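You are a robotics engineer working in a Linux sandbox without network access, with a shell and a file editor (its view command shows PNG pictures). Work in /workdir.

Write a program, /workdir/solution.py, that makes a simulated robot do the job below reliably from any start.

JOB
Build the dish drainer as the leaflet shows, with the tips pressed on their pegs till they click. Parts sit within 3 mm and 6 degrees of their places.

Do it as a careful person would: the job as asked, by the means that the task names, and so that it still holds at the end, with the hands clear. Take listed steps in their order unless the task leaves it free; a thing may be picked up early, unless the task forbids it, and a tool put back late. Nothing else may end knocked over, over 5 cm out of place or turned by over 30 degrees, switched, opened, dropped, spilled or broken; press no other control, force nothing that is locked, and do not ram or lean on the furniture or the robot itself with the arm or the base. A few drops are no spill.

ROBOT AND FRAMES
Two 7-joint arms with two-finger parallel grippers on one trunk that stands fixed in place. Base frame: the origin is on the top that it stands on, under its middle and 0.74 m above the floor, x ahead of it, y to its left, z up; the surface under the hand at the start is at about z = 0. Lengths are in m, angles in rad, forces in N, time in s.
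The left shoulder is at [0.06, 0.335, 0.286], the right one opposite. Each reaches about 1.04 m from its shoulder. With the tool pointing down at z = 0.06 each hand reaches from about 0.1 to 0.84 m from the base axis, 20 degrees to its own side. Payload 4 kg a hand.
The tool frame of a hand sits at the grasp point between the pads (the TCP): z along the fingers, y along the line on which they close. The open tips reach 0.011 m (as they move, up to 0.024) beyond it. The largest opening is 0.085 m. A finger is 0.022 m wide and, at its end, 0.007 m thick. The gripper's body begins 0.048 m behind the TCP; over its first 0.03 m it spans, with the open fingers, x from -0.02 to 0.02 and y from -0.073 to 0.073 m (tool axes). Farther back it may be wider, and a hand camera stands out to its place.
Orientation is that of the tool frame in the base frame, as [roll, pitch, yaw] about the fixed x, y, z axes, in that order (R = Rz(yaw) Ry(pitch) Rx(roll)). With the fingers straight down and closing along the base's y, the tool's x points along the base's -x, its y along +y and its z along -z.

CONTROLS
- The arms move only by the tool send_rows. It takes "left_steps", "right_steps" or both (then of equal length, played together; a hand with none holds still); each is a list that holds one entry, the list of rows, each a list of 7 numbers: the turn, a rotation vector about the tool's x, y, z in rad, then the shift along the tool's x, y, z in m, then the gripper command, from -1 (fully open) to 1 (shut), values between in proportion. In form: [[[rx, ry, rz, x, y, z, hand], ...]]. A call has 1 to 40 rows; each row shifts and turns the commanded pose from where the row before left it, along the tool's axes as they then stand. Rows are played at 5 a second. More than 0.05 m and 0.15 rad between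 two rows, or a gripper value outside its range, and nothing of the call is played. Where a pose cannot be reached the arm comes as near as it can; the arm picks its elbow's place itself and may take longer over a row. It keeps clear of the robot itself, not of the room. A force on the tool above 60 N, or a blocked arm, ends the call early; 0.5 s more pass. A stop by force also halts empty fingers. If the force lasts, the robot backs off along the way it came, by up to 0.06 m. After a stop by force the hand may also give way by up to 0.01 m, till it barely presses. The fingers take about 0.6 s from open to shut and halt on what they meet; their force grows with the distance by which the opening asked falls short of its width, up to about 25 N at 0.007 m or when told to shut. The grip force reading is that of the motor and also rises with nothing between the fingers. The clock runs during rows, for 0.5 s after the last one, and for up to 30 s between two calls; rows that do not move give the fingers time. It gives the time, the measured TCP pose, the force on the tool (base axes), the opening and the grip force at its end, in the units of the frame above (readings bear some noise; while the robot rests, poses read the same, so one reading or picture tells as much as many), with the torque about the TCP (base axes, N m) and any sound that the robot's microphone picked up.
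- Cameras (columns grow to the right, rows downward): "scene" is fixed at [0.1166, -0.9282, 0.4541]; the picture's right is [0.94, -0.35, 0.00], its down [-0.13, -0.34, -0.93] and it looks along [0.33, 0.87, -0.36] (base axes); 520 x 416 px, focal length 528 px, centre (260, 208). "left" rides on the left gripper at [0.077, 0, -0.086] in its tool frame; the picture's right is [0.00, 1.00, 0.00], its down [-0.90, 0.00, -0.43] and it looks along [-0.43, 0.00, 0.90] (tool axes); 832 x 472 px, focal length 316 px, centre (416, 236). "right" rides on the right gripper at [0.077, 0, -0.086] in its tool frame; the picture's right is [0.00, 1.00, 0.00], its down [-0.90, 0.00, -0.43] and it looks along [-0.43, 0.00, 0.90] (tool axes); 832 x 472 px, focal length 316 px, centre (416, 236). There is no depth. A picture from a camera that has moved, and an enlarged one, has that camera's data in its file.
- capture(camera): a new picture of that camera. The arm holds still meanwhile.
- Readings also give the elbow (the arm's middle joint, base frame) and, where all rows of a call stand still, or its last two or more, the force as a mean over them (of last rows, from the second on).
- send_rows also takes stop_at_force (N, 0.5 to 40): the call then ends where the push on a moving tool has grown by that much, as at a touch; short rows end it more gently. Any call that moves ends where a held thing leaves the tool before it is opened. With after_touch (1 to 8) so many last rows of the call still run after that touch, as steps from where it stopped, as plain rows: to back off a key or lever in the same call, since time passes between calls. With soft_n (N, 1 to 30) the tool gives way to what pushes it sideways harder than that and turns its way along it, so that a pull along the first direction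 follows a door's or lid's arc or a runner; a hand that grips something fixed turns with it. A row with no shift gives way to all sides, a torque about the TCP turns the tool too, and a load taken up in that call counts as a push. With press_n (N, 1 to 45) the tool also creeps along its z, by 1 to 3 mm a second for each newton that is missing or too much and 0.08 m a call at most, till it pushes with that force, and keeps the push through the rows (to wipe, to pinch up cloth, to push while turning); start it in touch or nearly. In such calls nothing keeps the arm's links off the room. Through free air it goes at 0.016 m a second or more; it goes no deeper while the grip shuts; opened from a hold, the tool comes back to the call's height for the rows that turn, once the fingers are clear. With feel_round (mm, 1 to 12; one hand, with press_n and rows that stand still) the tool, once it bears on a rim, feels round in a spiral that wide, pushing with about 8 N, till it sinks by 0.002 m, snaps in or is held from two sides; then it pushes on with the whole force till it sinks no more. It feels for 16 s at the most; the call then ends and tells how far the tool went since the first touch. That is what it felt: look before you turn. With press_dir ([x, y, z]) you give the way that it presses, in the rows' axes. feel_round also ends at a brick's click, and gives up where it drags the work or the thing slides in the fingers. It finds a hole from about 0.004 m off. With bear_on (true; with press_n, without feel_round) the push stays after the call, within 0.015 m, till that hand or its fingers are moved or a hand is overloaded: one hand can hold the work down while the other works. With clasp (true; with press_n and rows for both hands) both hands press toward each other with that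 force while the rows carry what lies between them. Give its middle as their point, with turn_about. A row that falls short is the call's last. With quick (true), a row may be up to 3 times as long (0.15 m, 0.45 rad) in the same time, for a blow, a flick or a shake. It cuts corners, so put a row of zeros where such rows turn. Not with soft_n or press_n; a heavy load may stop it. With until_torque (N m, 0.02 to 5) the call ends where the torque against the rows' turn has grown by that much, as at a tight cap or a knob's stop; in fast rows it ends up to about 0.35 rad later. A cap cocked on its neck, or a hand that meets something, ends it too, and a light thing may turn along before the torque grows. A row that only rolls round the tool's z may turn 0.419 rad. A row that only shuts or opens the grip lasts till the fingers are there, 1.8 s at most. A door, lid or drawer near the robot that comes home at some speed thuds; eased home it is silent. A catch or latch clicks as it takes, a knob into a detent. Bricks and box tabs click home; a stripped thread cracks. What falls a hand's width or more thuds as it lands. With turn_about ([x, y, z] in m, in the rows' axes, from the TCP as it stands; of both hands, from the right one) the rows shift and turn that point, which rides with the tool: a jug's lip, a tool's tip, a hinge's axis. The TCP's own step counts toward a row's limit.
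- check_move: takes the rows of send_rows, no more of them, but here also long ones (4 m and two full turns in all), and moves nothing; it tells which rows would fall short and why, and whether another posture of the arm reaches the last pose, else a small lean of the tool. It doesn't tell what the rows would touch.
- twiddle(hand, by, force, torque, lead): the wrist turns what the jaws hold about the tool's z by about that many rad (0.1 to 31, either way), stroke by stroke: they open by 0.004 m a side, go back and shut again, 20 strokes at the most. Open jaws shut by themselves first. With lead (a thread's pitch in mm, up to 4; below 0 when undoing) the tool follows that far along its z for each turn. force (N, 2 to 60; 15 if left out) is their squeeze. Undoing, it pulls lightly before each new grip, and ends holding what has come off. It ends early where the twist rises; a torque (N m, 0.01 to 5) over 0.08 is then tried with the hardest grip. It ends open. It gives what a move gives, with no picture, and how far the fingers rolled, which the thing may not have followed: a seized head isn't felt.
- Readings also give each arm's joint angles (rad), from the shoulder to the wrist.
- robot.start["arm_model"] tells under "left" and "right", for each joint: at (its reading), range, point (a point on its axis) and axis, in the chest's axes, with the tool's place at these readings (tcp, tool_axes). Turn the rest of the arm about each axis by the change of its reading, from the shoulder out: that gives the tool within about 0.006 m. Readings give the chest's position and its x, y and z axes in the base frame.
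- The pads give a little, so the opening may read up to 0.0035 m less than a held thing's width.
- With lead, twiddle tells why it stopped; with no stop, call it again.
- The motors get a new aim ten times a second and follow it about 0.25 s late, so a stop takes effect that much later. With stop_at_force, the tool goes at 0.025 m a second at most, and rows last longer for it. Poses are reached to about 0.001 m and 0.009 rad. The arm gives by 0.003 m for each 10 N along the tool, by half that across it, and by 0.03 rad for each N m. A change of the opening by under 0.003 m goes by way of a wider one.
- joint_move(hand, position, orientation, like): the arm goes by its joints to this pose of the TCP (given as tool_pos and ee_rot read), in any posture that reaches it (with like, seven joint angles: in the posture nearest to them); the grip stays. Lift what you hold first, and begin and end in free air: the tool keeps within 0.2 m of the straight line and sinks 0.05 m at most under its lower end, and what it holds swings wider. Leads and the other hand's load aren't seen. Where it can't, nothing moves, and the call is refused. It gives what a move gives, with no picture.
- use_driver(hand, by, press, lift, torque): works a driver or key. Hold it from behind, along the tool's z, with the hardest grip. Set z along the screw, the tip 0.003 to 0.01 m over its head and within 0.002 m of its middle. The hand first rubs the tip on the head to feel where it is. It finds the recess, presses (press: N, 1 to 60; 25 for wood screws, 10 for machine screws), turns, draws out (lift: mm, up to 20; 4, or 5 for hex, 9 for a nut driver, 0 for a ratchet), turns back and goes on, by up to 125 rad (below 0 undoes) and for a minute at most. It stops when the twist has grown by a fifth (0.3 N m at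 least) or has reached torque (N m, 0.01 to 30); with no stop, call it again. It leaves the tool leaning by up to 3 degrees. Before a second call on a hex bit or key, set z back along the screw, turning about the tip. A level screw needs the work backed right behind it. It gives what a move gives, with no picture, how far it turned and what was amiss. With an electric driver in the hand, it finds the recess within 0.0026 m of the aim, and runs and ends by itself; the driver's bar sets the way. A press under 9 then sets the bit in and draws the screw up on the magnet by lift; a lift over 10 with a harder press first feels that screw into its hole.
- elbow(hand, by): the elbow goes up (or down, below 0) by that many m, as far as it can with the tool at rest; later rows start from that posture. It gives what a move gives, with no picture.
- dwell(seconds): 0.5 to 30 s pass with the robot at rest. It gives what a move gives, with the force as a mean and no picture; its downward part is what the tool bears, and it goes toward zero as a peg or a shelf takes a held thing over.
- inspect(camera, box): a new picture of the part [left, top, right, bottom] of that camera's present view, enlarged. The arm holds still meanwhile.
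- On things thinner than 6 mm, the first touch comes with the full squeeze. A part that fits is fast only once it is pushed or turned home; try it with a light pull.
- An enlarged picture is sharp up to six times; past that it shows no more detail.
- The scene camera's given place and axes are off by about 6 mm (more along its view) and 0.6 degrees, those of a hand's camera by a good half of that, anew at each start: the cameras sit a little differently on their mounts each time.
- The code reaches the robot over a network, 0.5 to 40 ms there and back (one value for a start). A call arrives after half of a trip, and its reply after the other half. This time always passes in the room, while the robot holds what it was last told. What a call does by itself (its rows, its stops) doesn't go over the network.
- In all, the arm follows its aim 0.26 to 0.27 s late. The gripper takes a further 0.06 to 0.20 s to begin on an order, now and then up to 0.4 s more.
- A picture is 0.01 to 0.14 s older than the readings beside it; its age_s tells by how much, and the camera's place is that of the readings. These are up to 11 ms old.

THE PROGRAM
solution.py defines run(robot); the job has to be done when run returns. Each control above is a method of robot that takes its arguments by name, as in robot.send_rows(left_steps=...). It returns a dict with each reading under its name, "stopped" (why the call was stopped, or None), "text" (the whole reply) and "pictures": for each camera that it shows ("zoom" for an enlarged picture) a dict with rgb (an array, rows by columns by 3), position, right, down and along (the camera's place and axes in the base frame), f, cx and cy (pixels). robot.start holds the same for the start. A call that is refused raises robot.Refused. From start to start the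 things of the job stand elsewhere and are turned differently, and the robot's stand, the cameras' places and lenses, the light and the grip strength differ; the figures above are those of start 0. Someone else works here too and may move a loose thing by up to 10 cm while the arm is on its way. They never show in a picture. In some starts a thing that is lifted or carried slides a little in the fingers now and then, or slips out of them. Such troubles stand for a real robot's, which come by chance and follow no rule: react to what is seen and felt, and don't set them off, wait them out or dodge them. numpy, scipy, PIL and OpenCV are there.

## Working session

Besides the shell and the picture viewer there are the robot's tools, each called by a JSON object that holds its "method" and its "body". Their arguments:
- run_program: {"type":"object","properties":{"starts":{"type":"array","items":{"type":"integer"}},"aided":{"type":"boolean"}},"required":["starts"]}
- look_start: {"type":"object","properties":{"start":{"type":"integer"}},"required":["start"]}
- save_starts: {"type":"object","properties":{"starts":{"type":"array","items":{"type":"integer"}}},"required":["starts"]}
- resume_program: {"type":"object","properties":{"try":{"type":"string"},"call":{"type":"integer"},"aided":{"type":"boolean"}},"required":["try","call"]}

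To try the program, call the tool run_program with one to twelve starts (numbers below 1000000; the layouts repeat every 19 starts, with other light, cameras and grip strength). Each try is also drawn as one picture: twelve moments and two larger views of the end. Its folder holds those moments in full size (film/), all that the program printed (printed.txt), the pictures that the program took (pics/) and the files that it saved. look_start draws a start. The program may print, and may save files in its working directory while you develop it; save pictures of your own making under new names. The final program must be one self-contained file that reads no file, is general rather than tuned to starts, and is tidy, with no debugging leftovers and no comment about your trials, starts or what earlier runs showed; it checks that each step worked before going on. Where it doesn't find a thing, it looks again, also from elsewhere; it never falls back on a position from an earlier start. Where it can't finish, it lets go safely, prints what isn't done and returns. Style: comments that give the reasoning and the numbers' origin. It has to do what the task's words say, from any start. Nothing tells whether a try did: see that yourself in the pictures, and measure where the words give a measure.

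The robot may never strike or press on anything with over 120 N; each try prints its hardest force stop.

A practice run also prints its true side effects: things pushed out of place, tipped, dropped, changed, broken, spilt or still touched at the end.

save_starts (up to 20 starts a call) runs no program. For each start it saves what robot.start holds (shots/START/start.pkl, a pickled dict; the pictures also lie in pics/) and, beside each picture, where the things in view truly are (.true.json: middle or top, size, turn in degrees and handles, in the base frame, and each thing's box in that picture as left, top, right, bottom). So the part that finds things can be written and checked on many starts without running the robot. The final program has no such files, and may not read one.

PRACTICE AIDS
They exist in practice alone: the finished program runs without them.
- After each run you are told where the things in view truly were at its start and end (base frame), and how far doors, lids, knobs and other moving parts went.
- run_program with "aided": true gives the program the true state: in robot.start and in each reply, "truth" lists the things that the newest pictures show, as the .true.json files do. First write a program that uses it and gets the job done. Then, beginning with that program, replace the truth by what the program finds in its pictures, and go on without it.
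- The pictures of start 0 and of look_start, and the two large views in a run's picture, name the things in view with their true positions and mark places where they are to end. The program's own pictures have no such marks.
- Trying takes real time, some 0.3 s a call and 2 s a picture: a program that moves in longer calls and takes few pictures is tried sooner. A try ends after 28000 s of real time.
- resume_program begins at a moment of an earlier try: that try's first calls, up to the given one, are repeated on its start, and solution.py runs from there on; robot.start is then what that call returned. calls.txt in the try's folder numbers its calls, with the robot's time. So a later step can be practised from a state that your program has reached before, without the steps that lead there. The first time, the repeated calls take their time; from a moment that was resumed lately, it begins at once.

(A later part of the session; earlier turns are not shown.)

```bash
cd /workdir; sed -n 520,1010p solution.py
```

```text
        # Neighbouring edge points share their errors; some eight of them count as one.
        weight = 1 / (1 + (misfit / tolerance) ** 2) ** 2 / scale ** 2 / 8
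        normal = slopes.T @ (slopes * weight[:, None]) + np.diag(spread ** -2.0)
        step = np.linalg.solve(normal, slopes.T @ (weight * wanted) - drift / spread ** 2)
    return step


def motion_slopes(frame, points, directions):
    """How a small shift and turn in `frame` moves the points along their directions."""
    local, along = apply(inverse(frame), points), directions @ frame[:3, :3]
    return np.c_[along, np.cross(local, along)]


def spread_of(x=0.0, y=0.0, z=0.0, roll=0.0, pitch=0.0, yaw=0.0):
    """Expected doubt about a pose, given in mm and degrees; what is left out is taken as known."""
    return np.maximum(np.r_[np.array([x, y, z]) * MM, np.array([roll, pitch, yaw]) * DEG], 1e-7)


def fit(thing, views, others, spread, reach=4 * MM, frame=None):
    """Moves a copy of the thing till its outline lies on the edges in the views. `spread` is in
    the axes of `frame` (the thing's own if left out). Gives the pose, the share of the outline
    that has an edge on it, and the outline's visible length in m."""
    if not views:
        return thing.pose, 0.0, 0.0
    frame = thing.pose if frame is None else frame
    in_frame = inverse(frame) @ thing.pose
    trial = Thing(thing.kind, thing.pose, thing.shape)
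    covers = [cover_of(view, thing, others) for view in views]
    sizes = [view.pixel_size(thing.middle()) for view in views]
    change = np.eye(4)
    for near in reach * np.array([1, 1, 0.6, 0.35, 0.2, 0.1, 0.1]):
        results = [measure(view, trial, cover, near) for view, cover in zip(views, covers)]
        pixel = np.concatenate([np.full(len(r[0]), size) for r, size in zip(results, sizes)])
        points, wanted, directions, found = [np.concatenate(c) for c in zip(*results)]
        length = np.clip(1.2 * MM, 2 * pixel, 6 * pixel)
        if found.sum() < 8:
            return thing.pose, 0.0, length.sum()
        slopes = motion_slopes(frame @ change, points, directions)
        noise = np.maximum(0.6 * pixel[found], 0.12 * MM)
        step = robust_step(slopes[found], wanted[found], noise, near, step_of(change), spread)
        change = change @ pose_of(step)
        trial.pose = frame @ change @ in_frame
    on_edge = found & (np.abs(wanted - slopes @ step) < np.maximum(pixel, 0.4 * MM))
    return trial.pose, (on_edge @ length) / length.sum(), length.sum()


def best_fit(kind, poses, views, others, spread, pivot, reach=4 * MM):
    """Fits from several poses and keeps the fit with the most outline on edges. The first pose is
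    the likeliest, so another must be clearly better. `spread` is in the axes of `pivot`, which
    rides on the thing."""
    results = [fit(Thing(kind, pose), views, others, spread, reach, pose @ pivot) for pose in poses]
    worth = np.array([(share - 0.4) * length for _, share, length in results])
    worth[0] += 0.04 * results[0][2]
    return results[worth.argmax()]


def calibrate(lens, tray, views, others):
    """Finds the camera's true mount and focal length, and the tray's pose, as those with which
    the tray fits all views at once. Gives the share of the outline that then lies on edges."""
    # The mount is off by about 4 mm (more along the view) and 0.4 degrees, the lens by 0.5 %.
    spread = np.r_[spread_of(20, 20, 0.5, yaw=5), spread_of(5, 5, 8, 0.6, 0.6, 0.6), 0.008]
    first = tray.pose
    for reach in np.array([8, 8, 5, 3, 2, 1, 0.7, 0.7]) * MM:
        rows = []
        for view in views:
            cover = cover_of(view, tray, others)
            points, wanted, directions, found = measure(view, tray, cover, reach)
            camera = view.camera
            across = (apply(inverse(camera), points) * (directions @ camera[:3, :3]))[:, :2].sum(1)
            slopes = np.c_[motion_slopes(tray.pose, points, directions),
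                           -motion_slopes(camera, points, directions), across]
            rows.append((slopes, wanted, found, np.full(len(found), view.pixel_size(tray.middle()))))
        slopes, wanted, found, pixel = [np.concatenate(column) for column in zip(*rows)]
        if found.sum() < 100:
            return 0.0
        drift = np.r_[step_of(inverse(first) @ tray.pose), step_of(lens.offset), lens.scale - 1]
        step = robust_step(slopes[found], wanted[found], 0.5 * pixel[found], reach, drift, spread)
        tray.pose = tray.pose @ pose_of(step[:6])
        lens.offset = lens.offset @ pose_of(step[6:12])
        lens.scale *= 1 + step[12]
    return np.mean(found & (np.abs(wanted - slopes @ step) < np.maximum(pixel, 0.4 * MM)))


# ---------------------------------------------------------------------------------------------
# Finding things that rest on a level face, by trying their outlines everywhere
# ---------------------------------------------------------------------------------------------

BEARINGS, SLANTS, SLANT_STEP = 16, 6, 12 * DEG  # the directions from which outlines are kept
EDGE_WAYS = 16
# Ratios of colours don't change with light and shade. For each look, the mix of the logarithms of
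# red, green and blue that drops by about 1 where one leaves it. Bare wire is too faint to search.
LIGHTER, DARKER = (0.6, 0.6, 0.3), (-0.4, -0.4, -0.2)
LOG_MIXES = {"teal": [(-1.4, 1.4, 0)], "wood": [(0.2, 2.0, -2.0)], "white": [LIGHTER],
             "brown": [(2.4, -2.4, 0), DARKER], "cup": [(6, 0, -6), LIGHTER], "hole": [DARKER],
             "sleeve": [LIGHTER, (4, 0, -4)], "dark": [(-0.6, -0.6, -0.6)]}
LOOKS = list(LOG_MIXES)
# The ranges of log(red / green) and log(green / blue) that a look has under any of the casts.
PALE = ((-0.15, 0.22), (-0.12, 0.3))
HUES = {"teal": ((-9, -0.27), (-0.2, 9)), "wood": ((-0.05, 0.36), (0.27, 9)),
        "brown": ((0.05, 9), (-9, 9)), "white": PALE, "sleeve": PALE, "cup": PALE}
UNSEEN = 255
SURE, LIKELY = 0.65, 0.42  # clarities: chance finds stay under the one, true ones over the other


def has_hue(look, logarithms):
    ratios = -np.diff(logarithms, axis=-1)
    low, high = np.transpose(HUES.get(look, ((-9, 9), (-9, 9))))
    return ((ratios > low) & (ratios < high)).all(-1)


def logarithms_of(view):
    """The 15 grey levels that are added keep the grain of dark spots from counting."""
    return np.log(cv2.GaussianBlur(view.rgb, (0, 0), 0.9) + 15)


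def resting(kind, pose):
    """The thing, turned as in `pose`, resting on z = 0 with its middle over the origin."""
    thing = Thing(kind, pose, [solid for solid in SHAPES[kind] if solid.look])
    return shift(*-thing.middle()[:2], -thing.corners()[:, 2].min()) @ pose


@functools.lru_cache(maxsize=None)
def outlines_of(kind, roll, pitch):
    """A resting thing's pose and its outline from every direction: its points, their outward
    normals and their looks, each indexed by direction and point."""
    thing = Thing(kind, resting(kind, turn(roll * DEG, pitch * DEG)),
                  [solid for solid in SHAPES[kind] if solid.look])
    middle = thing.middle()
    focal = 60 / np.linalg.norm(thing.corners() - middle, axis=1).max()
    count = 80 if kind.startswith("full") else 40
    table = []
    for slant, bearing in itertools.product(range(SLANTS), range(BEARINGS)):
        eye = (shift(*middle) @ turn(z=2 * np.pi * bearing / BEARINGS) @ turn(y=slant * SLANT_STEP)
               @ shift(z=0.6) @ HAND_DOWN)
        picture = dict(zip(("right", "down", "along", "position"), eye[:3].T),
                       rgb=np.zeros((200, 200, 3)), f=0.6 * focal, cx=100, cy=100)
        found = outline(View(picture, Lens(), eye, 0), thing, [], 2)
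        rows = np.vstack([np.c_[points, normals @ eye[:3, :2].T, [LOOKS.index(look)] * len(points)]
                          for look, (points, normals) in found.items() if look in LOOKS])
        table.append(rows[np.linspace(0, len(rows) - 1, count).astype(int)])
    table = np.array(table, np.float32)
    return thing.pose, table[..., :3], table[..., 3:6], table[..., 6].astype(int)


def painted(view, patches, values, border):
    """A picture in which each shadow, widened by `border` pixels, has its value; the greater
    value wins."""
    picture = np.zeros(view.rgb.shape[:2], np.float32)
    for value, shadow in sorted(zip(values, patches), key=lambda entry: entry[0]):
        cv2.fillConvexPoly(picture, shadow.pixels.clip(-2e4, 2e4).astype(np.int32), float(value))
    return cv2.dilate(picture, np.ones((2 * border + 1,) * 2, np.uint8))


def edge_maps(view, looks, slack, cover):
    """For each look and each way that an edge can face: how clear (0 to 100) such an edge is
    within `slack` pixels, at half the picture's size. What `cover` hides is UNSEEN."""
    width, height = view.size // 2
    halved = np.s_[:2 * height:2, :2 * width:2]
    maps = np.zeros((len(LOOKS), EDGE_WAYS, height, width), np.uint8)
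    patch = np.ones((2 * slack + 1, 2 * slack + 1), np.uint8)
    logarithms = logarithms_of(view)
    for look, mix in [(look, mix) for look in looks for mix in LOG_MIXES[LOOKS[look]]]:
        level = logarithms @ np.float32(mix)
        slope, way = cv2.cartToPolar(*[cv2.Sobel(level, -1, *axis, scale=-1 / 8)
                                       for axis in ((1, 0), (0, 1))])
        clear = (100 * np.clip((slope - 0.05) / 0.12, 0, 1)).astype(np.uint8)
        clear *= cv2.dilate(np.uint8(has_hue(LOOKS[look], logarithms)), np.ones((3, 3), np.uint8))
        way = (way * (EDGE_WAYS / (2 * np.pi))).astype(np.uint8) % EDGE_WAYS
        for k in range(EDGE_WAYS):
            facing = (way == k) | (way == (k - 1) % EDGE_WAYS)
            maps[look, k] = np.maximum(maps[look, k], cv2.dilate(clear * facing, patch)[halved])
    hidden = painted(view, shadows(view, cover + [view.fingers]), itertools.repeat(1), 2)[halved]
    hidden[[0, -1]] = hidden[:, [0, -1]] = 1
    maps[looks] |= np.uint8(hidden * UNSEEN)
    return maps


def likely_poses(kind, views, cover, area, floor=0.0, tipped=(0, 0)):
    """Tries a thing, tipped by these degrees about its x and y, at all places and turns in an
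    area (two corners). Yields the poses at which its outline finds most edges, the best first."""
    rest, points, normals, looks = outlines_of(kind, *tipped)
    radius = np.hypot(points[..., 0], points[..., 1]).max()
    step = 4 * MM + radius / 30
    count = 1 if kind in ROUND_KINDS else int(np.ceil(2 * radius / step))
    symmetric = kind.startswith(("rail", "cup", "tip", "sleeve")) and not any(tipped)
    yaws = np.arange(count if symmetric else 2 * count) * np.pi / count
    grid = np.mgrid[area[0][0]:area[1][0]:step, area[0][1]:area[1][1]:step]
    places = np.c_[grid.reshape(2, -1).T, np.full(grid[0].size, floor)]
    middles = places + points[..., 2].mean() * UP
    clear, seen = np.zeros((2, len(yaws), len(places)), np.float32)
    for view in views:
        inside = np.flatnonzero(view.shows(view.project(middles), -40))
        if not len(inside):
            continue
        camera = view.camera
        slack = round(0.8 * step / view.pixel_size(middles[inside].mean(0)))
        maps = edge_maps(view, np.unique(looks), max(slack, 2), cover)
        rays = camera[:3, 3] - middles[inside]
        slants = np.arctan2(np.hypot(rays[:, 0], rays[:, 1]), rays[:, 2]) / SLANT_STEP
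        slants = slants.round().clip(0, SLANTS - 1).astype(int)
        origins = apply(inverse(camera), places[inside]).astype(np.float32)
        for k, yaw in enumerate(yaws):
            bearings = (np.arctan2(rays[:, 1], rays[:, 0]) - yaw) * BEARINGS / (2 * np.pi)
            which = slants * BEARINGS + bearings.round().astype(int) % BEARINGS
            to_camera = (turn(z=-yaw) @ camera)[:3, :3].astype(np.float32)
            facing = normals @ to_camera
            ways = np.arctan2(facing[..., 1], facing[..., 0]) * EDGE_WAYS / (2 * np.pi)
            x, y, z = [(points @ to_camera[:, axis])[which] + origins[:, axis, None]
                       for axis in range(3)]
            scale = np.float32(view.focal / 2) / np.maximum(z, 0.01)
            column, row = [np.int32((along * scale + np.float32(centre / 2 + 0.5)).clip(0, size - 1))
                           for along, centre, size in zip((x, y), view.centre, view.size // 2)]
            layer = np.int32(looks * EDGE_WAYS + ways.round().astype(int) % EDGE_WAYS)
            values = maps.ravel()[(layer[which] * maps.shape[2] + row) * maps.shape[3] + column]
            unseen = (values == UNSEEN).sum(1)
            clear[k, inside] += values.sum(1) - UNSEEN * unseen
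            seen[k, inside] += looks.shape[1] - unseen
    # Half an outline's worth of doubt keeps a pose that is nearly all hidden from winning.
    scores = (clear / 100 / (seen + looks.shape[1] / 2)).reshape(len(yaws), *grid[0].shape)
    peaks = np.flatnonzero(scores == maximum_filter(scores, (3, 5, 5), mode="wrap"))
    for peak in peaks[np.argsort(-scores.ravel()[peaks])]:
        k, place = divmod(peak, len(places))
        yield shift(*places[place]) @ turn(z=yaws[k]) @ rest


def clarity(thing, views, others):
    """How well the colours drop across the thing's outline: 1 at best, 0 by chance. What is
    hidden of the outline counts a little against it."""
    total, seen, whole = 0.0, 10, 0
    for view in views:
        gap = max(1.7, 0.7 * MM / view.pixel_size(thing.middle()))
        whole += sum(len(points) for look, (points, _) in outline(view, thing, [], gap).items()
                     if look in LOG_MIXES)
        cover = cover_of(view, thing, others)
        for look, (points, normals) in outline(view, thing, cover, gap).items():
            if look in LOG_MIXES:
                sides = view.project(points)[:, None] + normals[:, None] * [[-gap], [gap]]
                inside, outside = np.log(view.colours(sides) + 15).swapaxes(0, 1)
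                drop = ((inside - outside) @ np.transpose(LOG_MIXES[look])).max(1)
                drop = np.clip(drop / 0.4, -1, has_hue(look, inside))
                # The short ends of a long thing are all that tells where it is along its length.
                rarity = (normals @ np.linalg.inv(normals.T @ normals / len(normals)
                                                  + 0.1 * np.eye(2)) * normals).sum(1)
                total += drop @ rarity / rarity.mean()
                seen += len(drop)
    return total / max(seen, 0.6 * whole)


def behind_fingers(view, pixels):
    return np.any([shadow.covers(pixels, 0) for shadow in shadows(view, [view.fingers])], 0)


def open_views(thing, views):
    """The three nearest views in which the fingers don't hide the thing's middle."""
    middle = thing.middle()[None]
    free = [view for view in views if view.shows(view.project(middle), 10)[0]
            and not behind_fingers(view, view.project(middle))[0]]
    return sorted(free, key=lambda view: np.linalg.norm(view.camera[:3, 3] - middle))[:3]


def refit(thing, views, others, doubt_mm):
    """Fits a thing that rests as it is believed to, and gives its clarity then."""
    views = open_views(thing, views) or views
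    sway = 3 if thing.kind in HOOP_HEIGHT and lean(thing.pose) < 0.2 else 0  # a slot's play
    spin = 0 if thing.kind in ROUND_KINDS and abs(thing.pose[2, 2]) > 0.9 else doubt_mm
    spread = spread_of(doubt_mm, doubt_mm, 0.3, sway, 0, spin)
    if thing.kind == "divider" and thing.holder:
        # Seen edge-on its turn is unsure, and a skew grip would wedge it: it stays square.
        spread = spread_of(1.5, doubt_mm)
    foot = shift(*thing.middle()[:2], thing.corners()[:, 2].min()) @ turn(z=heading(thing.pose))
    thing.pose = fit(thing, views, others, spread, doubt_mm * MM, foot)[0]
    return clarity(thing, views, others)


def is_gone(thing, views, others, least=1.0):
    """Whether the views show that a thing is not at its pose. For one that is, the share of its
    outline on edges and its clarity add up to over 1.1. Under 25 mm of outline tell nothing."""
    others = [other for other in others if other is not thing]
    pose, share, length = fit(thing, views, others, spread_of(1.5, 1.5, 0.5, 1, 1, 1))
    seen = Thing(thing.kind, pose)
    value = share + clarity(seen, views, others)
    return length > 0.025 and (value < least or np.linalg.norm(seen.middle() - thing.middle()) > 4 * MM)


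def stands_in(thing, holder):
    """Whether a part stands upright on a holder's floor."""
    foot = apply(inverse(holder.pose), thing.pose[:3, 3])
    return (holder.kind in SLOTS and lean(thing.pose) < 8 * DEG and foot[2] < 12 * MM
            and any(kind == thing.kind for kind, _ in SLOTS[holder.kind])
            and (np.abs(foot[:2]) < holder.shape[0].points.max(0)[:2]).all())


def overlaps(thing, others):
    """Whether a tenth of the thing's core would be well inside the table, or in other things.
    The slots of a holder are modelled as solid, so they don't count for a part that is in one."""
    points = apply(thing.pose, np.vstack([0.6 * solid.surface + 0.4 * solid.centre
                                          for solid in thing.shape if solid.look != "hole"]))
    inside = points[:, 2] < -4 * MM
    for other in others:
        local = apply(inverse(other.pose), points)
        for solid in other.shape[:1] if stands_in(thing, other) else other.shape:
            if solid.look != "hole" and (np.abs(local - solid.centre) < solid.radius).all(1).any():
                inside |= (local @ solid.planes[:, :3].T + solid.planes[:, 3]).max(1) < 0
    return inside.mean() > 0.1


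def find_upright(kind, count, views, others, area, least=LIKELY):
    """Up to `count` things of a kind on the table, besides the others that are known."""
    found = []
    for pose in itertools.islice(likely_poses(kind, views, others, area), 2 * count + 3):
        thing = Thing(kind, pose)
        if not overlaps(thing, [other for value, other in found if value > SURE]):
            found.append((refit(thing, views, others, 7), thing))
    chosen = []
    for value, thing in sorted(found, key=lambda entry: -entry[0]):
        if len(chosen) < count and value > least and not overlaps(thing, others + chosen):
            chosen.append(thing)
    return chosen


def area_round(point, margin):
    return point[:2] - margin, point[:2] + margin


# ---------------------------------------------------------------------------------------------
# Finding a part that may lie any way: where the views agree on its colour
# ---------------------------------------------------------------------------------------------

VOXEL = 3 * MM
# The coloured body of each part: its look, its thickness in mm, and a frame in its middle with
# the z along its length.
BODIES = {"rail": ("wood", 22, shift(z=11 * MM) @ turn(y=np.pi / 2)),
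          "low hoop": ("sleeve", 12, shift(z=70 * MM) @ turn(y=np.pi / 2)),
          "tall hoop": ("teal", 12, shift(z=105 * MM) @ turn(y=np.pi / 2)),
          "peg": ("wood", 12, shift(z=46 * MM)), "tip": ("teal", 20, shift(z=10 * MM)),
          "divider": ("teal", 0, shift(z=46 * MM)), "cup": ("cup", 50, shift(z=40 * MM))}


def disc(width):
    return cv2.getStructuringElement(cv2.MORPH_ELLIPSE, (int(width) | 1,) * 2)


def colour_votes(view, kind, known, pixel):
    """For each pixel: whether it shows the part's colour where no known thing does, and the
    height over which the part can't be on that ray."""
    look, thickness, _ = BODIES[kind]
    coloured = has_hue(look, logarithms_of(view))
    patches = [s for s in shadows(view, known + [view.fingers]) if s.solid.look != "hole"]
    alike = [s for s in patches if HUES.get(s.solid.look) == HUES[look]]
    alike += shadows(view, [thing for thing in known if thing.kind in ("leaflet", "robot")])
    explained = painted(view, alike, itertools.repeat(1), round(2.5 * MM / pixel)) > 0
    fresh = cv2.morphologyEx(np.uint8(coloured & ~explained), cv2.MORPH_OPEN,
                             disc(0.4 * thickness * MM / pixel))
    tops = painted(view, patches, [apply(s.pose, s.solid.points)[:, 2].max() for s in patches], 1)
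    tops[(cv2.dilate(np.uint8(coloured), disc(3 * MM / pixel + 1)) > 0) | explained] = 1
    return fresh, tops


def blobs(kind, views, known, area):
    """Clouds of the places that two views show in the part's colour and that no view sees
    through, the best supported first: (points, weights)."""
    xs, ys = [np.arange(low, high, VOXEL) for low, high in zip(*area)]
    heights = np.arange(VOXEL / 2, 0.15, VOXEL)
    votes, vetoes = np.zeros((2, len(heights), len(ys), len(xs)), np.uint8)
    for view in views:
        pixel = (view.camera[2, 3] - 0.03) / view.focal
        fresh, tops = colour_votes(view, kind, known, pixel)
        optics = np.c_[view.focal * np.eye(3, 2), np.r_[view.centre, 1]]
        for k, height in enumerate(heights):
            plane = [[VOXEL, 0, xs[0]], [0, VOXEL, ys[0]], [0, 0, height], [0, 0, 1]]
            warp = functools.partial(
                cv2.warpPerspective, M=optics @ inverse(view.camera)[:3] @ plane,
                dsize=(len(xs), len(ys)), flags=cv2.INTER_NEAREST | cv2.WARP_INVERSE_MAP)
            votes[k] += warp(fresh)
            vetoes[k] += warp(tops, borderValue=1) < height
    labels, _ = label(votes >= 2 + 2 * vetoes, np.ones((3, 3, 3)))
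    z, y, x = np.nonzero(labels)
    points, weights = np.c_[xs[x], ys[y], heights[z]], votes[z, y, x] ** 2.0
    labels = labels[z, y, x]
    support = np.bincount(labels, weights)
    return [(points[labels == k], weights[labels == k]) for k in np.argsort(-support)[:4]
            if support[k] > 60]


def poses_in_blob(kind, points, weights):
    """The poses of a part that put its body along a blob."""
    middle = np.average(points, 0, weights)
    if kind == "tip":
        # It stands on either end, lies on its side, or rests on its bevel of 28 degrees.
        turns = [np.eye(4), HAND_DOWN] + [turn(z=yaw * DEG) @ turn(y=pitch * DEG)
                                          for yaw in range(0, 360, 45) for pitch in (90, 118)]
    else:
        axis = np.linalg.eigh(np.cov(points.T, aweights=weights))[1][:, -1]
        along = turn(z=np.arctan2(axis[1], axis[0])) @ turn(y=np.arccos(axis[2]))
        turns = ([along, along @ HAND_DOWN] if kind == "peg"
                 else [along @ turn(z=spin * DEG) for spin in range(0, 180, 15)])
    return [shift(*middle) @ pose @ inverse(BODIES[kind][2]) for pose in turns]


def by_outline(kind, tippings, floors, views, known, area):
    """Tries a thing's outline at these tilts and heights. For each of the places where it shows
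    best, gives the poses that were found there, the best first."""
    hue = HUES[SHAPES[kind][0].look]
    found = []
    for floor in floors:
        # What may hide it at that height, and what has edges like its own.
        cover = [Thing(thing.kind, thing.pose, [solid]) for thing in known for solid in thing.shape
                 if solid.look != "hole" and (HUES.get(solid.look) == hue or apply(
                     thing.pose, solid.points)[:, 2].max() > floor + 0.032)]
        for tipped in tippings:
            for pose in itertools.islice(likely_poses(kind, views, cover, area, floor, tipped), 2):
                thing = Thing(kind, pose)
                near = open_views(thing, views) or views
                thing.pose, share, _ = fit(thing, near, known, spread_of(5, 5, 6, 12, 12, 8),
                                           5 * MM, shift(*thing.middle()))
                found.append((share + clarity(thing, near, known), thing))
    places = []
    for value, thing in sorted(found, key=lambda entry: -entry[0]):
        same = [place for place in places if np.linalg.norm(place[0].middle() - thing.middle()) < 0.035]
        if same:
            same[0].append(thing)
        elif value > 1 and not overlaps(thing, known):
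            places.append([thing])
    return [[thing.pose for thing in place] for place in places[:4]]


def guesses(kind, views, known, area):
    """Where a missing part may be, the likeliest place first: for each, a list of poses. Cup and
    pale sleeves are too much like the table for blobs, and a teal one is often half hidden."""
    if kind == "cup":
        tippings = [(roll, 0) for roll in range(0, 181, 30)] + [(0, 45), (0, 90)]
        return by_outline(kind, tippings, (0, 0.015), views, known, area)
    if kind not in HOOP_HEIGHT:
        return [poses_in_blob(kind, *blob) for blob in blobs(kind, views, known, area)]
    sleeves = by_outline("sleeve of " + kind, [(0, 0), (0, 18), (0, 40)],
                         np.arange(0, HOOP_HEIGHT[kind] + 15, 13) * MM, views, known, area)
    return [[poses[0] @ about(BODIES[kind][2], turn(z=spin * DEG)) for spin in range(0, 360, 15)]
            for poses in sleeves]


def laid_flat(thing):
    """The thing, tipped on to a side that it nearly rests on, on the table and on the tray."""
    middle = thing.middle()
    sides = [side for side in ConvexHull(thing.corners()).equations if side[2] < -np.cos(12 * DEG)]
    if not sides:
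        return []
    side = max(sides, key=lambda side: side[:3] @ middle + side[3])
    pose = about(shift(*middle), turn(*np.cross(UP, side[:3]))) @ thing.pose
    lowest = Thing(thing.kind, pose).corners()[:, 2].min()
    return [Thing(thing.kind, shift(z=floor - lowest) @ pose) for floor in (0, FLOOR * MM)]


def is_reversed(cup, views):
    """A cup's outline is the same upside down. But its floor is evenly lit (the logarithm of its
    brightness spreads by under 0.2), while in its mouth that spreads by about 1."""
    vote = 0.0
    for view, (height, outward) in itertools.product(views, ((79.5, 1), (0, -1))):
        end = apply(cup.pose, np.mgrid[-60:61:4, -20:21:4, height:height + 1].reshape(3, -1).T * MM)
        ray = view.camera[:3, 3] - end.mean(0)
        facing = outward * ray @ cup.pose[:3, 2] / np.linalg.norm(ray)
        pixels = view.project(end)
        seen = view.shows(pixels) & ~behind_fingers(view, pixels)
        if facing > 0.1 and seen.mean() > 0.6:
            levels = np.log(view.colours(pixels[None, seen]).mean(-1) + 15)
            vote += outward * facing * (np.ptp(np.percentile(levels, [10, 90])) - 0.35)
    return vote < 0


def settle_on(kind, poses, views, known):
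    """Fits a part freely from these poses. Gives how well the best fit shows (0 to 1), and it."""
    body = BODIES[kind][2]
    spread = spread_of(4, 4, 8, 12, 12, 0 if kind in ROUND_KINDS else 10)
    poses = [pose for pose in poses if Thing(kind, pose).corners()[:, 2].min() > -0.025] or poses
    for _ in range(2):
        pose, share, _ = best_fit(kind, poses, views, known, spread, body)
        # A blob's middle is off where a part of it is hidden.
        poses = [pose @ about(body, shift(z=along * MM)) for along in (0, -8, 8, -18, 18)]
    results = [(share, Thing(kind, pose))]
    # Heights are the least sure in pictures from above, so lying flat gets the benefit of doubt.
    for flat in laid_flat(Thing(kind, pose)):
        flat.pose, share, _ = fit(flat, views, known, spread_of(3, 3, yaw=3), 3 * MM,
                                  shift(*flat.middle()))
        results.append((share + 0.05, flat))
    value, thing = max((((share + clarity(thing, views, known)) / 2 - overlaps(thing, known), thing)
                        for share, thing in results), key=lambda entry: entry[0])
    thing.pose = shift(z=max(-thing.corners()[:, 2].min(), 0)) @ thing.pose
    if kind == "cup" and is_reversed(thing, views):
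        thing.pose = thing.pose @ about(body, HAND_DOWN)
    return value, thing
```

```bash
cd /workdir; sed -n 1010,1610p solution.py
```

```text
# ---------------------------------------------------------------------------------------------
# Moving
# ---------------------------------------------------------------------------------------------

UPPER_ARM, FOREARM, WRIST_TO_TCP = 0.421, 0.314, 0.310  # from the robot's arm model
# From shoulder to wrist it is 0.243 m at the elbow's end stop and 0.735 m with the arm straight.
LEAST_SPAN, MOST_SPAN = 0.255, 0.72
FULL_OPENING = 0.085
ROWS_A_CALL = 40
STILL = [0.0] * 6


def tool_pose(position, yaw, tilt=(0.0, 0.0)):
    """The tool pointing down, turned by `yaw`, then tilted by a level rotation vector."""
    return shift(*position) @ turn(*tilt) @ turn(z=yaw) @ HAND_DOWN


def yaw_and_tilt(pose):
    x, y, z = pose[:3, 2]
    tilt = np.array([y, -x]) * np.arctan2(np.hypot(x, y), -z) / max(np.hypot(x, y), 1e-9)
    return heading(turn(*-tilt) @ pose @ HAND_DOWN), tilt


def raised(pose, by):
    return shift(z=by) @ pose


def backed(pose, by):
    """The tool's pose drawn back along its fingers."""
    return pose @ shift(z=-by)


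def straight(start, goal, stride, angle_stride=0.1):
    """Poses along the straight way from start to goal, without the start."""
    step = step_of(inverse(start) @ goal)
    count = int(np.ceil(max(np.linalg.norm(step[:3]) / stride,
                            np.linalg.norm(step[3:]) / angle_stride, 1e-6)))
    return [start @ pose_of(step * (k + 1) / count) for k in range(count)]


class Arm:
    """One arm with its gripper and camera. `state` is shared and holds the newest readings."""

    def __init__(self, robot, state, side):
        self.robot, self.state, self.side = robot, state, side
        self.sign = 1 if side == "left" else -1
        chest = np.array(robot.start["chest position"])
        self.shoulder = chest + robot.start["arm_model"][side]["point"][1]
        self.grip_order = -1.0
        self.heard = ""
        self.lens = Lens()
        self.mount = None
        self.full_view = robot.start["pictures"][side]
        self.failed = []  # poses that the arm fell short of, or where it met something

    def call(self, control, **arguments):
        try:
            return getattr(self.robot, control)(**arguments)
        except self.robot.Refused as refusal:
            raise Trouble(f"{control} was refused: {refusal}") from refusal

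    # Readings

    def read(self, name):
        return np.array(self.state[f"{self.side}_{name}"])

    @property
    def pose(self):
        pose = shift(*self.read("tool_pos"))
        pose[:3, :3] = Rotation.from_euler("xyz", self.read("ee_rot")).as_matrix()
        return pose

    @property
    def opening(self):
        return float(self.read("opening"))

    def hand(self):
        return Thing("hand", self.pose, finger_shape(round(self.opening / MM)) + HAND_SHAPE)

    # Posture. With the elbow up the wrist lies in the upright plane through the shoulder, and the
    # last joint reads pi - winding: how far the hand is turned from facing its own shoulder.

    def wrist(self, pose):
        return pose[:3, 3] - WRIST_TO_TCP * pose[:3, 2] - self.shoulder

    def polar(self, pose):
        """Distance and bearing of the wrist from the shoulder's axis, and the winding."""
        x, y, _ = self.wrist(pose)
        bearing = np.arctan2(y, x)
        return np.hypot(x, y), bearing, self.sign * (yaw_and_tilt(pose)[0] - bearing) % (2 * np.pi)

    def posture(self, pose):
        """Joint angles of the elbow-up posture for a pose, or None if it is out of reach."""
        radius, bearing, winding = self.polar(pose)
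        height = self.wrist(pose)[2]
        span = np.hypot(radius, height)
        if not LEAST_SPAN < span < MOST_SPAN or radius < 0.15:
            return None
        elbow = np.arccos((span ** 2 - UPPER_ARM ** 2 - FOREARM ** 2) / (2 * UPPER_ARM * FOREARM))
        shoulder = (np.pi / 2 - np.arctan2(height, radius)
                    - np.arctan2(FOREARM * np.sin(elbow), UPPER_ARM + FOREARM * np.cos(elbow)))
        fingers = pose[:3, 2] @ (turn(z=bearing) @ turn(y=shoulder + elbow))[:3, :3]
        # To tilt the hand sideways the forearm rolls, and the last joint has to make up for that.
        roll = np.arctan2(fingers[1], max(fingers[0], 0.25))
        return [-self.sign * bearing, shoulder, 0.0, elbow, self.sign * roll,
                np.arccos(np.clip(fingers[2], -1, 1)), np.pi - winding - self.sign * roll]

    def can_take(self, pose):
        """Whether the pose leaves the wrist's joints (ends at 2.04 and 3.05 rad) some room."""
        joints = self.posture(pose)
        return joints is not None and joints[5] < 1.9 and abs(joints[6]) < 2.6

    def has_strayed(self):
        """After slanted poses the elbow may be left far to one side, or the forearm rolled over."""
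        joints = np.abs(self.read("joint angles"))
        return joints[2] > 1.5 or joints[4] > 1.7

    def within_reach(self, pose):
        """The pose, shifted toward the shoulder or away from it as far as the elbow needs."""
        x, y, z = self.wrist(pose)
        least, most = [np.sqrt(max(span ** 2 - z ** 2, 0.16 ** 2))
                       for span in (LEAST_SPAN + MM, MOST_SPAN - MM)]
        stretch = np.clip(np.hypot(x, y), least, most) / np.hypot(x, y) - 1
        return shift(stretch * x, stretch * y) @ pose

    def swing(self, start, goal):
        """Poses from start to goal that go round the shoulder and keep off the wrist's stop."""
        ends = [np.r_[self.polar(pose), pose[2, 3], yaw_and_tilt(pose)[1]] for pose in (start, goal)]
        if abs(wrap(ends[0][2])) < 0.7:  # near its stop only the joint tells the winding
            wound = np.pi - self.read("joint angles")[6]
            ends[0][2] = wound + wrap(ends[0][2] - wound)

        def between(share):
            radius, bearing, winding, height, *tilt = ends[0] + (ends[1] - ends[0]) * share
            pose = tool_pose([0, 0, height], bearing + self.sign * winding, tilt)
            wrist = self.shoulder[:2] + radius * np.array([np.cos(bearing), np.sin(bearing)])
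            pose[:2, 3] = wrist + WRIST_TO_TCP * pose[:2, 2]
            return self.within_reach(pose)

        coarse = [between(share) for share in np.linspace(0, 1, 9)]
        steps = np.array([step_of(inverse(a) @ b) for a, b in zip(coarse, coarse[1:])])
        rows = 8 * max(np.linalg.norm(steps[:, :3], axis=1).max() / 0.045,
                       np.linalg.norm(steps[:, 3:], axis=1).max() / 0.135)
        # Easing in and out spares the grip; the middle rows are then 1.25 times the mean.
        shares = np.linspace(0, 1, int(rows * 1.25) + 2)[1:]
        return [between(0.5 * s + 0.5 * s * s * (3 - 2 * s)) for s in shares]

    # Rows

    def rows(self, poses, longest=(0.049, 0.148)):
        rows, last = [], self.pose
        for goal in poses:
            for pose in straight(last, goal, *longest):
                step = step_of(inverse(last) @ pose)
                rows.append([float(v) for v in (*step[3:], *step[:3], self.grip_order)])
                last = pose
        return rows

    def reaches(self, poses):
        """Whether the robot says that it can follow these poses from where it is."""
        some = poses[::-int(np.ceil(len(poses) / ROWS_A_CALL))][::-1]
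        reply = self.call("check_move", **{f"{self.side}_steps": [self.rows(some, (1, 4))]})
        return "fall short" not in reply["text"]

    def send(self, rows, **options):
        """Plays rows; gives why they were stopped, or None."""
        for first in range(0, len(rows), ROWS_A_CALL):
            steps = {f"{self.side}_steps": [rows[first:first + ROWS_A_CALL]]}
            reply = self.call("send_rows", **steps, **options)
            self.state.update(reply)
            self.heard += str(reply.get("heard") or "")
            if reply["stopped"]:
                return reply["stopped"]
        return None

    def follow(self, poses):
        return self.send(self.rows(poses) + [STILL + [self.grip_order]])

    def settle(self, goal, point=(0, 0, 0), within=0.5 * MM, tries=3):
        """Corrects till `point` (tool frame) is where the goal has it. The arm's aim moves in
        steps of about 1 mm and half a degree, so the turn is put right first, then the point."""
        for attempt in range(tries):
            pose = self.pose
            if attempt == 0 and angle_between(pose, goal) > 0.4 * DEG:
                self.follow(straight(pose, goal, 0.01, 0.05))
                continue
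            miss = apply(goal, point) - apply(pose, point)
            if np.abs(miss * [1, 1, 0.5]).max() < within:
                break
            self.follow(straight(pose, shift(*miss) @ pose, 0.01))

    def feel_toward(self, goal, force, stride=5 * MM):
        """Moves the tool till it meets `force` newtons; tells whether it did. The arm stops a
        row late, so a short `stride` makes the touch gentle."""
        return self.send(self.rows(straight(self.pose, goal, stride, 0.05)), stop_at_force=force)

    def feel(self, by, force, stride=3 * MM):
        return self.feel_toward(shift(*by) @ self.pose, force, stride)

    def press(self, force, rows, **options):
        """Bears down with `force` newtons for so many rows."""
        self.send([STILL + [self.grip_order]] * rows, press_n=force,
                  press_dir=(-self.pose[2, :3]).tolist(), **options)

    def twist(self, torque):
        """Turns about the vertical by up to 3 degrees, till it meets this torque."""
        pose = self.pose
        poses = [about(shift(*pose[:3, 3]), turn(z=k * 0.25 * DEG)) @ pose for k in range(1, 13)]
        self.send(self.rows(poses), until_torque=torque)

    def set_opening(self, width):
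        self.grip_order = float(np.clip(1 - 2 * width / FULL_OPENING, -1, 1))
        self.send([STILL + [self.grip_order]] * 2)

    def unfold(self, goal):
        """Goes by the joints to the elbow-up posture of a pose, from whatever posture."""
        angles = Rotation.from_matrix(goal[:3, :3]).as_euler("xyz")
        self.state.update(self.call(
            "joint_move", hand=self.side, position=goal[:3, 3].tolist(),
            orientation=angles.tolist(), like=[float(angle) for angle in self.posture(goal)]))

    # Pictures

    def look(self, points=None):
        """A new view; with points (base frame), enlarged to show just these."""
        picture = None
        if points is not None:
            local = apply(inverse(self.pose @ self.mount @ self.lens.offset), points)
            pixels = (local[:, :2] / np.maximum(local[:, 2:], 0.02) * self.full_view["f"]
                      + [self.full_view["cx"], self.full_view["cy"]])
            size = np.array(self.full_view["rgb"].shape[1::-1])
            low, high = pixels.min(0).clip(0, size), pixels.max(0).clip(0, size)
            half = np.maximum((high - low) / 2 + 8, size / 10)  # five times at the most
            if (half < 0.42 * size).all():
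                middle = np.clip((low + high) / 2, half, size - half)
                box = [int(v) for v in (*(middle - half), *(middle + half))]
                picture = self.call("inspect", camera=self.side, box=box)["pictures"]["zoom"]
        if picture is None:
            picture = self.call("capture", camera=self.side)["pictures"][self.side]
        if self.mount is None:
            self.mount = inverse(self.pose) @ stated_camera(picture)
        return View(picture, self.lens, stated_camera(picture) @ inverse(self.mount), self.opening)


# ---------------------------------------------------------------------------------------------
# Choosing a grip, a way, a place to look from and a place to set a part down
# ---------------------------------------------------------------------------------------------

ENTRY_ROOM, EXIT_ROOM = 12 * MM, 7 * MM  # by how much the fingers are wider than the part
HALF_FINGER = 11 * MM
WALL_X = 0.77  # the table ends at a wall 0.78 to 0.79 m ahead
ROOMY = 0.03  # more room than this is not worth anything
EASY, DEAREST = 8, 45  # costs of grips: one that needs no second thought, and the limit
MEETING = (0.40, 0.0, 0.22)  # where one hand passes a part to the other, well over the drainer
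SIGHT_LINE = [Solid(rod((77, -86), (14, -4), 5))]  # from the camera to the fingertips


def cloud_of(things, *clouds):
    """Points all over these things, sorted along x so that a slice of them is quickly found."""
    points = np.vstack([*clouds, *(thing.surface() for thing in things)])
    return np.asfortranarray(points[points[:, 0].argsort()])


def clearance(shape, pose, cloud):
    """The least distance of a shape from table, wall and a cloud, up to ROOMY."""
    corners = pose[:3, :3] @ np.vstack([solid.points for solid in shape]).T + pose[:3, 3:]
    low, high = corners.min(1), corners.max(1)
    least = min(ROOMY, low[2], WALL_X - high[0])
    if least > 0:
        first, last = np.searchsorted(cloud[:, 0], [low[0] - least, high[0] + least])
        near = cloud[first:last].T
        near = near.compress((np.abs(near - (low + high)[:, None] / 2)
                              < (high - low)[:, None] / 2 + least).all(0), 1)
        near = pose[:3, :3].T @ (near - pose[:3, 3:])
        for solid in shape:
            close = np.abs(near - solid.centre[:, None]).max(0) < solid.radius + max(least, 0)
            if close.any() and solid.look != "hole":
                heights = solid.planes[:, :3] @ near.compress(close, 1) + solid.planes[:, 3:]
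                least = min(least, heights.max(0).min())
    return least


def hand_clearance(pose, opening, cloud):
    """The hand's body is known less well than its fingers, so it keeps 8 mm more."""
    fingers = clearance(finger_shape(round(opening / MM)), pose, cloud)
    return fingers if fingers < 0 else min(fingers, clearance(HAND_SHAPE, pose, cloud) - 8 * MM)


class Site:
    """Where a part can be pinched, in the part's frame and in mm. The fingers close along the
    frame's y and come from its z, or slanted from there; their foremost corner passes the point
    by `depth`. A `flat` site is for a part that lies so low that they have to touch the floor."""

    def __init__(self, point, closing, toward, width, depth, cost, flat=False):
        self.frame = shift(*np.array(point) * MM)
        self.frame[:3, :3] = np.c_[np.cross(closing, toward), closing, toward]
        self.width, self.depth, self.cost, self.flat = width * MM, depth * MM, cost, flat

    def tool(self, slant):
        """The tool's pose. If the finger's middle can't come over the point, its corner does."""
        sine = abs(np.sin(slant))
        inward = min(HALF_FINGER, self.depth / max(2 * sine, 1e-9))
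        bite = (self.depth - inward * sine) / np.cos(slant)
        return (self.frame @ turn(y=slant) @ HAND_DOWN
                @ shift((HALF_FINGER - inward) * np.sign(slant), 0, bite - finger_reach(self.width)))


def firm_sites(kind):
    """The grips with which a part is put in: from above, and a lying tip from its side."""
    x, y, z = np.eye(3)
    if kind == "rail":
< truncated lines 313-327 >
...== "rail":
        sites = [((along, 3, 11), z, y, 22, 7, abs(along) / 40) for along in (45, -45, 80, -80)]
    elif thing.kind == "peg":
        sites = [((0, 0, up), y, x, width, width / 3, abs(up - 52) / 30, True)
                 for up, width in ((52, 12), (22, 16), (65, 12), (85, 12))]
    elif thing.kind == "tip":
        # Between the tray's ribs the fingertips can only get at its upper half.
        sites = [((0, 0, 9), closing, toward, 20.5, depth, cost + (7.5 - depth) / 1.5)
                 for closing, toward, cost in ((y, -z, 0), (y, x, 0), (z, x, 1))
                 for depth in (7.5, 2.5, -1.5)]
    elif thing.kind == "divider":
        sites = [((0, 0, up), x, y, 42, 0.4, abs(up - 40) / 20, True) for up in (40, 18, 58, 75)]
    elif thing.kind == "cup":
        sites = [((63.5, 0, 70), x, z, 3, 9, 0), ((50, 0, 30), y, x, 50, 12, 0)]
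        sites += [((along, 0, 14), y, -z, 50, 12, 0) for along in (0, 35)]
        sites += [((along, 12, 40), z, y, 79.5, 4, 1) for along in (0, -35, 35)]
    else:
        # Wire and sleeve are round, so the fingers can close level however the hoop is tipped.
        top, up = HOOP_HEIGHT[thing.kind], thing.pose[2, :3] + 1e-6
        places = [((s * 50, 0, top - below), z, 6, abs(below - 35) / 20)
                  for s in (-1, 1) for below in (26, 35, 44, 55)]
        places += [((along, 0, top), x, 12, 2 + abs(along) / 20) for along in (0, -20, 20)]
        sites = []
        for (point, axis, width, cost), roll in itertools.product(places, (0, -35, 35)):
            closing = apply(turn(*axis * roll * DEG), np.cross(axis, up))
            closing /= np.linalg.norm(closing)
            sites.append((point, closing, np.cross(closing, axis), width, width / 4,
                          cost + abs(roll) / 35, True))
    return [Site(point, way * closing, *rest) for point, closing, *rest in sites for way in (1, -1)]


def likenesses(kind, pose, flipped=False):
    """The poses in which a part looks and fits as in this one. A rail and a divider are also the
    same when `flipped` over; of a round part that lies, one likeness has its y level."""
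    count = 24 if kind in ROUND_KINDS else 2
    if kind in ROUND_KINDS and abs(pose[2, 2]) < 0.99:
        pose = pose @ turn(z=np.arctan2(pose[2, 1], pose[2, 0]))
    poses = [pose @ turn(z=2 * np.pi * k / count) for k in range(count)]
    if flipped and kind in ("rail", "divider"):
        poses += [like @ about(shift(*BODIES[kind][2][:3, 3]), HAND_DOWN) for like in poses]
    return poses


class Grip:
    """One way to take a part and bring it to a goal."""

    def __init__(self, arm, thing, site, tool, cost, picking, placing):
        self.arm, self.thing, self.site, self.cost = arm, thing, site, cost
        self.held = inverse(tool)  # the part's pose in the tool frame
        # The part's poses; how wide the fingers come; how far over its goal the part is let go.
        self.start, self.opening, _ = picking
        self.goal, _, self.short = placing

    def tool_for(self, pose):
        """The tool's pose that has the part at this one."""
        return pose @ inverse(self.held)


def pose_cost(arm, pose):
    """Best is an upright hand on its own side, well inside its reach and far from the wrist's
    stop and from poses that have failed."""
    slant = np.pi - lean(pose)
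    if slant > 80 * DEG or not arm.can_take(pose):
        return np.inf
    radius, _, winding = arm.polar(pose)
    failures = sum(distance(pose, other) < 0.1 and angle_between(pose, other) < 10 * DEG
                   for other in arm.failed)
    return (slant / (25 * DEG) + (max(slant - 30 * DEG, 0) / (20 * DEG)) ** 2 + 3 * abs(pose[2, 1])
            + (max(0.32 - radius, radius - 0.6, 0) / 0.06) ** 2
            + (max(-arm.sign * pose[1, 3] - 0.05, 0) / 0.09) ** 2
            + 0.3 * abs(winding - np.pi / 2) / np.pi + max(abs(winding - np.pi) - 2.1, 0)
            + 4 * failures)


def best_end(arm, ends, tool, width, ways, cloud, limit):
    """Of the poses `ends` of a part, the one at which the hand (`tool`, in the part's frame) fits
    best. Shut, it goes straight up or down; open, along its fingers. `ways` lists (opening, height
    over the end, cost). Gives the cost and (end, opening, height), or None for these."""
    options = [(pose_cost(arm, end @ tool), end) for end in ends]
    options = [(cost + extra, end, opening, short) for cost, end in options
               for opening, short, extra in ways if cost + extra < limit]
    best = None
    for cost, end, opening, short in sorted(options, key=lambda option: option[0]):
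        if cost >= limit:
            break
        pose = raised(end @ tool, short)
        checks = ([(raised(pose, up), width) for up in (0, 0.02, 0.05)]
                  + [(backed(pose, back), opening) for back in (0, 0.015, 0.04, 0.07)])
        room = ROOMY
        for check in checks:
            if room > MM:
                room = min(room, hand_clearance(*check, cloud))
        if room > MM:
            cost += max(4.9 * MM - room, 0) / (2 * MM) + 2 * (clearance(SIGHT_LINE, pose, cloud) < 0)
            if cost < limit:
                limit, best = cost, (end, opening, short)
    return limit, best


def choose_grip(arms, thing, sites, goals, cloud, limit, may_fall=False, giver=None):
    """The cheapest grip with which an arm gets at both the part and one of the goals, or None.
    If the part `may_fall` the last few millimetres, the fingers needn't fit in at the goal. A
    `giver` is the other hand, which holds the part till it is taken."""
    starts = likenesses(thing.kind, thing.pose, True)
    at_start = cloud_of([giver], cloud) if giver else cloud
    own = cloud_of([Thing(thing.kind, shift(z=1))])
    options = []
    for site, slant in itertools.product(sites, np.arange(-60, 61, 15) * DEG):
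        tool = site.tool(slant)
        # The camera can't see a long part's foot behind the fingers.
        behind = 0 if thing.kind == "rail" else max(-inverse(tool)[0, 3] - 0.015, 0) / 0.015
        by_corner = site.flat * abs(slant) / (10 * DEG)  # slanted, only a finger's corner gets so low
        options.append((site.cost + behind + by_corner, abs(slant) / (25 * DEG), site, tool))
    best = None
    for cost, least_more, site, tool in sorted(options, key=lambda option: option[0] + option[1]):
        if cost + least_more >= limit:
            break
        wide, narrow = [min(site.width + room, FULL_OPENING) for room in (ENTRY_ROOM, EXIT_ROOM)]
        if any(hand_clearance(raised(backed(tool, back), 1), narrow, own) < MM for back in (0, 0.015)):
            continue
        falls = [(narrow, short * MM, short / 3) for short in ((0, 6, 11) if may_fall else (0,))]
        for arm in arms:
            first, picking = best_end(arm, starts, tool, site.width, [(wide, 0, 0), (narrow, 0, 1.5)],
                                      at_start, limit - cost)
            if picking:
                second, placing = best_end(arm, goals, tool, site.width, falls, cloud,
                                           limit - cost - first)
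                if placing:
                    limit = cost + first + second
                    best = Grip(arm, thing, site, tool, limit, picking, placing)
    return best


def seat_grip(arms, thing, home, cloud, limit=DEAREST, giver=None):
    return choose_grip(arms, thing, firm_sites(thing.kind), likenesses(thing.kind, home), cloud,
                       limit, giver=giver)


def handover_grip(arms, thing, home, cloud, limit=DEAREST):
    """A grip that holds a part out, its top leaning toward the other hand, so that this one can
    take it to its home. Its cost is that of both grips."""
    middle = inverse(shift(*BODIES[thing.kind][2][:3, 3]))
    offers = []
    for (giver, taker), site in itertools.product((arms, arms[::-1]), spare_sites(thing)):
        goals = [shift(*MEETING) @ turn(x=-taker.sign * 45 * DEG) @ turn(z=spin * DEG) @ middle
                 for spin in range(0, 360, 30)]
        offers.append((choose_grip([giver], thing, [site], goals, cloud, limit), taker))
    best = None
    for grip, taker in sorted((offer for offer in offers if offer[0]), key=lambda offer: offer[0].cost):
        fingers = [finger_shape(round(width / MM)) for width in (grip.site.width, grip.opening)]
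        hand = Thing("hand", grip.tool_for(grip.goal), sum(fingers, HAND_SHAPE))
        onward = seat_grip([taker], Thing(thing.kind, grip.goal), home, cloud,
                           min(limit - grip.cost, 2 * EASY), hand)
        if onward:
            grip.cost += onward.cost
            limit, best = grip.cost, grip
    return best


def stopover_grip(arms, thing, home, cloud, area):
    """A grip that lays a part on a free spot, best where it can then be taken to its home. Its
    cost is that of all the grips."""
    turns = [np.eye(4)] if thing.kind in ON_THE_TABLE else []
    turns += ([turn(y=-np.pi / 2)] if thing.kind in ROUND_KINDS
              else [turn(x=np.pi / 2), turn(x=-np.pi / 2)])
    if thing.kind == "tip":  # one that stands on its head topples once it leans by over 42 degrees
        turns.append(turn(y=-120 * DEG))
    # Sorting out the grips that have no room at the part spares most of the search.
    sites = [site for site in firm_sites(thing.kind) + spare_sites(thing) if choose_grip(
        arms, thing, [site], likenesses(thing.kind, thing.pose, True), cloud, DEAREST)]
    best = None
    for turned in turns:
        goals = free_poses(thing.kind, turned, area, cloud)
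        for _ in range(6):
            grip = choose_grip(arms, thing, sites, goals, cloud, DEAREST, may_fall=True)
            if grip is None:
                break
            laid = Thing(thing.kind, grip.goal)
            onward = (seat_grip(arms, laid, home, cloud, 2 * EASY)
                      or handover_grip(arms, laid, home, cloud, 3 * EASY))
            grip.cost += onward.cost if onward else DEAREST
            if best is None or grip.cost < best.cost:
                best = grip
            if best.cost < 3 * EASY:
                return best
            goals = [goal for goal in goals if goal is not grip.goal]
    return best


def free_poses(kind, turned, area, cloud):
    """Poses on the table for a part that is turned so: for each of twelve headings, three places
    with room round it, near the middle of the arms' reach."""
    taken = KDTree(cloud[:, :2])
    rest = resting(kind, turned)
    points = Thing(kind, rest).surface()
    points = points[::len(points) // 60 + 1]
    spots = np.mgrid[0.2:0.6:0.025, area[0][1] + 0.12:area[1][1] - 0.1:0.025].reshape(2, -1).T
    poses = []
    for yaw in np.arange(12) * np.pi / 6:
        footprint = apply(turn(z=yaw), points)[:, :2]
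        room = taken.query(spots[:, None] + footprint, distance_upper_bound=0.07)[0].min(1)
        worth = np.where(room > 0.015, np.minimum(room, 0.07), -9)
        worth -= 0.12 * np.linalg.norm((spots - [0.38, 0]) * [2, 1], axis=1)
        for _ in range(3):
            if worth.max() > -1:
                spot = spots[worth.argmax()]
                poses.append(shift(*spot) @ turn(z=yaw) @ rest)
                worth[np.linalg.norm(spots - spot, axis=1) < 0.18] = -9
    return poses


def shove_for(arms, thing, cloud):
    """A stroke of the shut fingers that pushes a part out of a spot where they can't get round
    it. Gives the arm and the tool's first and last pose, or None."""
    own, aim = thing.surface(), apply(thing.pose, BODIES[thing.kind][2][:3, 3])
    cloud = cloud[np.linalg.norm(cloud[:, :2] - aim[:2], axis=1) < 0.4]
    walls = KDTree(cloud[cloud[:, 2] > own[:, 2].min() + 2 * MM, :2])
    strokes = []
    for bearing in np.arange(0, 360, 5) * DEG:
        way = turn(z=bearing)[:3, 0]
        for length in np.arange(0.01, 0.16, 0.01):
            # A part that only grazes something slides along it.
            if clearance(thing.shape, shift(*way * length + 3 * MM * UP) @ thing.pose, cloud) < -3 * MM:
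                break
            room = min(walls.query((aim + way * length)[:2])[0], 0.06)
            if length > 0.025:
                strokes.append((room - 0.1 * length, bearing, length))
    with_part = cloud_of([thing], cloud)
    for _, bearing, length in sorted(strokes, reverse=True):
        along = shift(*aim[:2]) @ turn(z=bearing)
        ahead = apply(inverse(along), own)
        ahead = ahead[np.abs(ahead[:, 1]) < HALF_FINGER]
        low, high = ahead[:, 2].min(), ahead[:, 2].max()
        height = low + max(0.2 * (high - low), 1.5 * MM) + finger_reach(0)
        for arm, yaw in itertools.product(arms, (90, -90, 0, 180)):
            first, last = [along @ tool_pose([ahead[:, 0].min() + x, 0, height], yaw * DEG)
                           for x in (-0.017, length - 0.011)]
            checks = ([(raised(first, up), with_part) for up in (0, 0.02, 0.05, 0.09)]
                      + [(pose, cloud) for pose in straight(first, last, 0.015)]
                      + [(raised(last, up), cloud) for up in (0.02, 0.05, 0.09)])
            if max(pose_cost(arm, first), pose_cost(arm, last)) < EASY / 2 \
                    and all(hand_clearance(pose, 0, points) > MM for pose, points in checks):
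                return arm, first, last
    return None


def viewpoint(arm, target, away, winding, cloud, aside):
    """A pose with the fingers pointing at the target from about `away`, or so far `aside` of it
    toward the camera, with room round the hand and about this winding; slanted or further off
    where that is needed."""
    x, y, _ = target - arm.shoulder
    yaw = np.arctan2(y, x) + arm.sign * winding * DEG
    tilts = [(0, 0)] + [slant * DEG * np.array([np.cos(way), np.sin(way)])
                        for slant in (15, 30) for way in np.arange(8) * np.pi / 4]
    options = list(itertools.product(tilts, (0, 0.05, 0.1), {aside, 0}))
    poses = [tool_pose(target, yaw, tilt) @ shift(out, 0, -away - more) for tilt, more, out in options]
    costs = [pose_cost(arm, pose) + 30 * (more + aside - out)
             for pose, (_, more, out) in zip(poses, options)]
    for k in np.argsort(costs):
        if costs[k] < np.inf and hand_clearance(poses[k], arm.opening, cloud) > 0.018:
            return poses[k]
    return None


def route(arm, goal, cloud, load, lowest=0.0):
    """Three lists of poses that lead up, round the shoulder and down to the goal, as low as leaves
    2 cm of room, or else 1 cm. `load` is the shape of what is held, in the tool frame."""
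    start = arm.pose
    heights = np.arange(max(min(max(start[2, 3], goal[2, 3]), 0.2), lowest), 0.52, 0.025)
    for room, height in itertools.product((0.02, 0.008), heights):
        rise, descent = [[end] + [arm.within_reach(pose) for pose in
                                  straight(end, raised(end, max(height - end[2, 3], 0)), 0.03)]
                         for end in (start, goal)]
        way = arm.swing(rise[-1], descent[-1])
        if all(hand_clearance(pose, arm.opening, cloud) > room - 5 * MM
```

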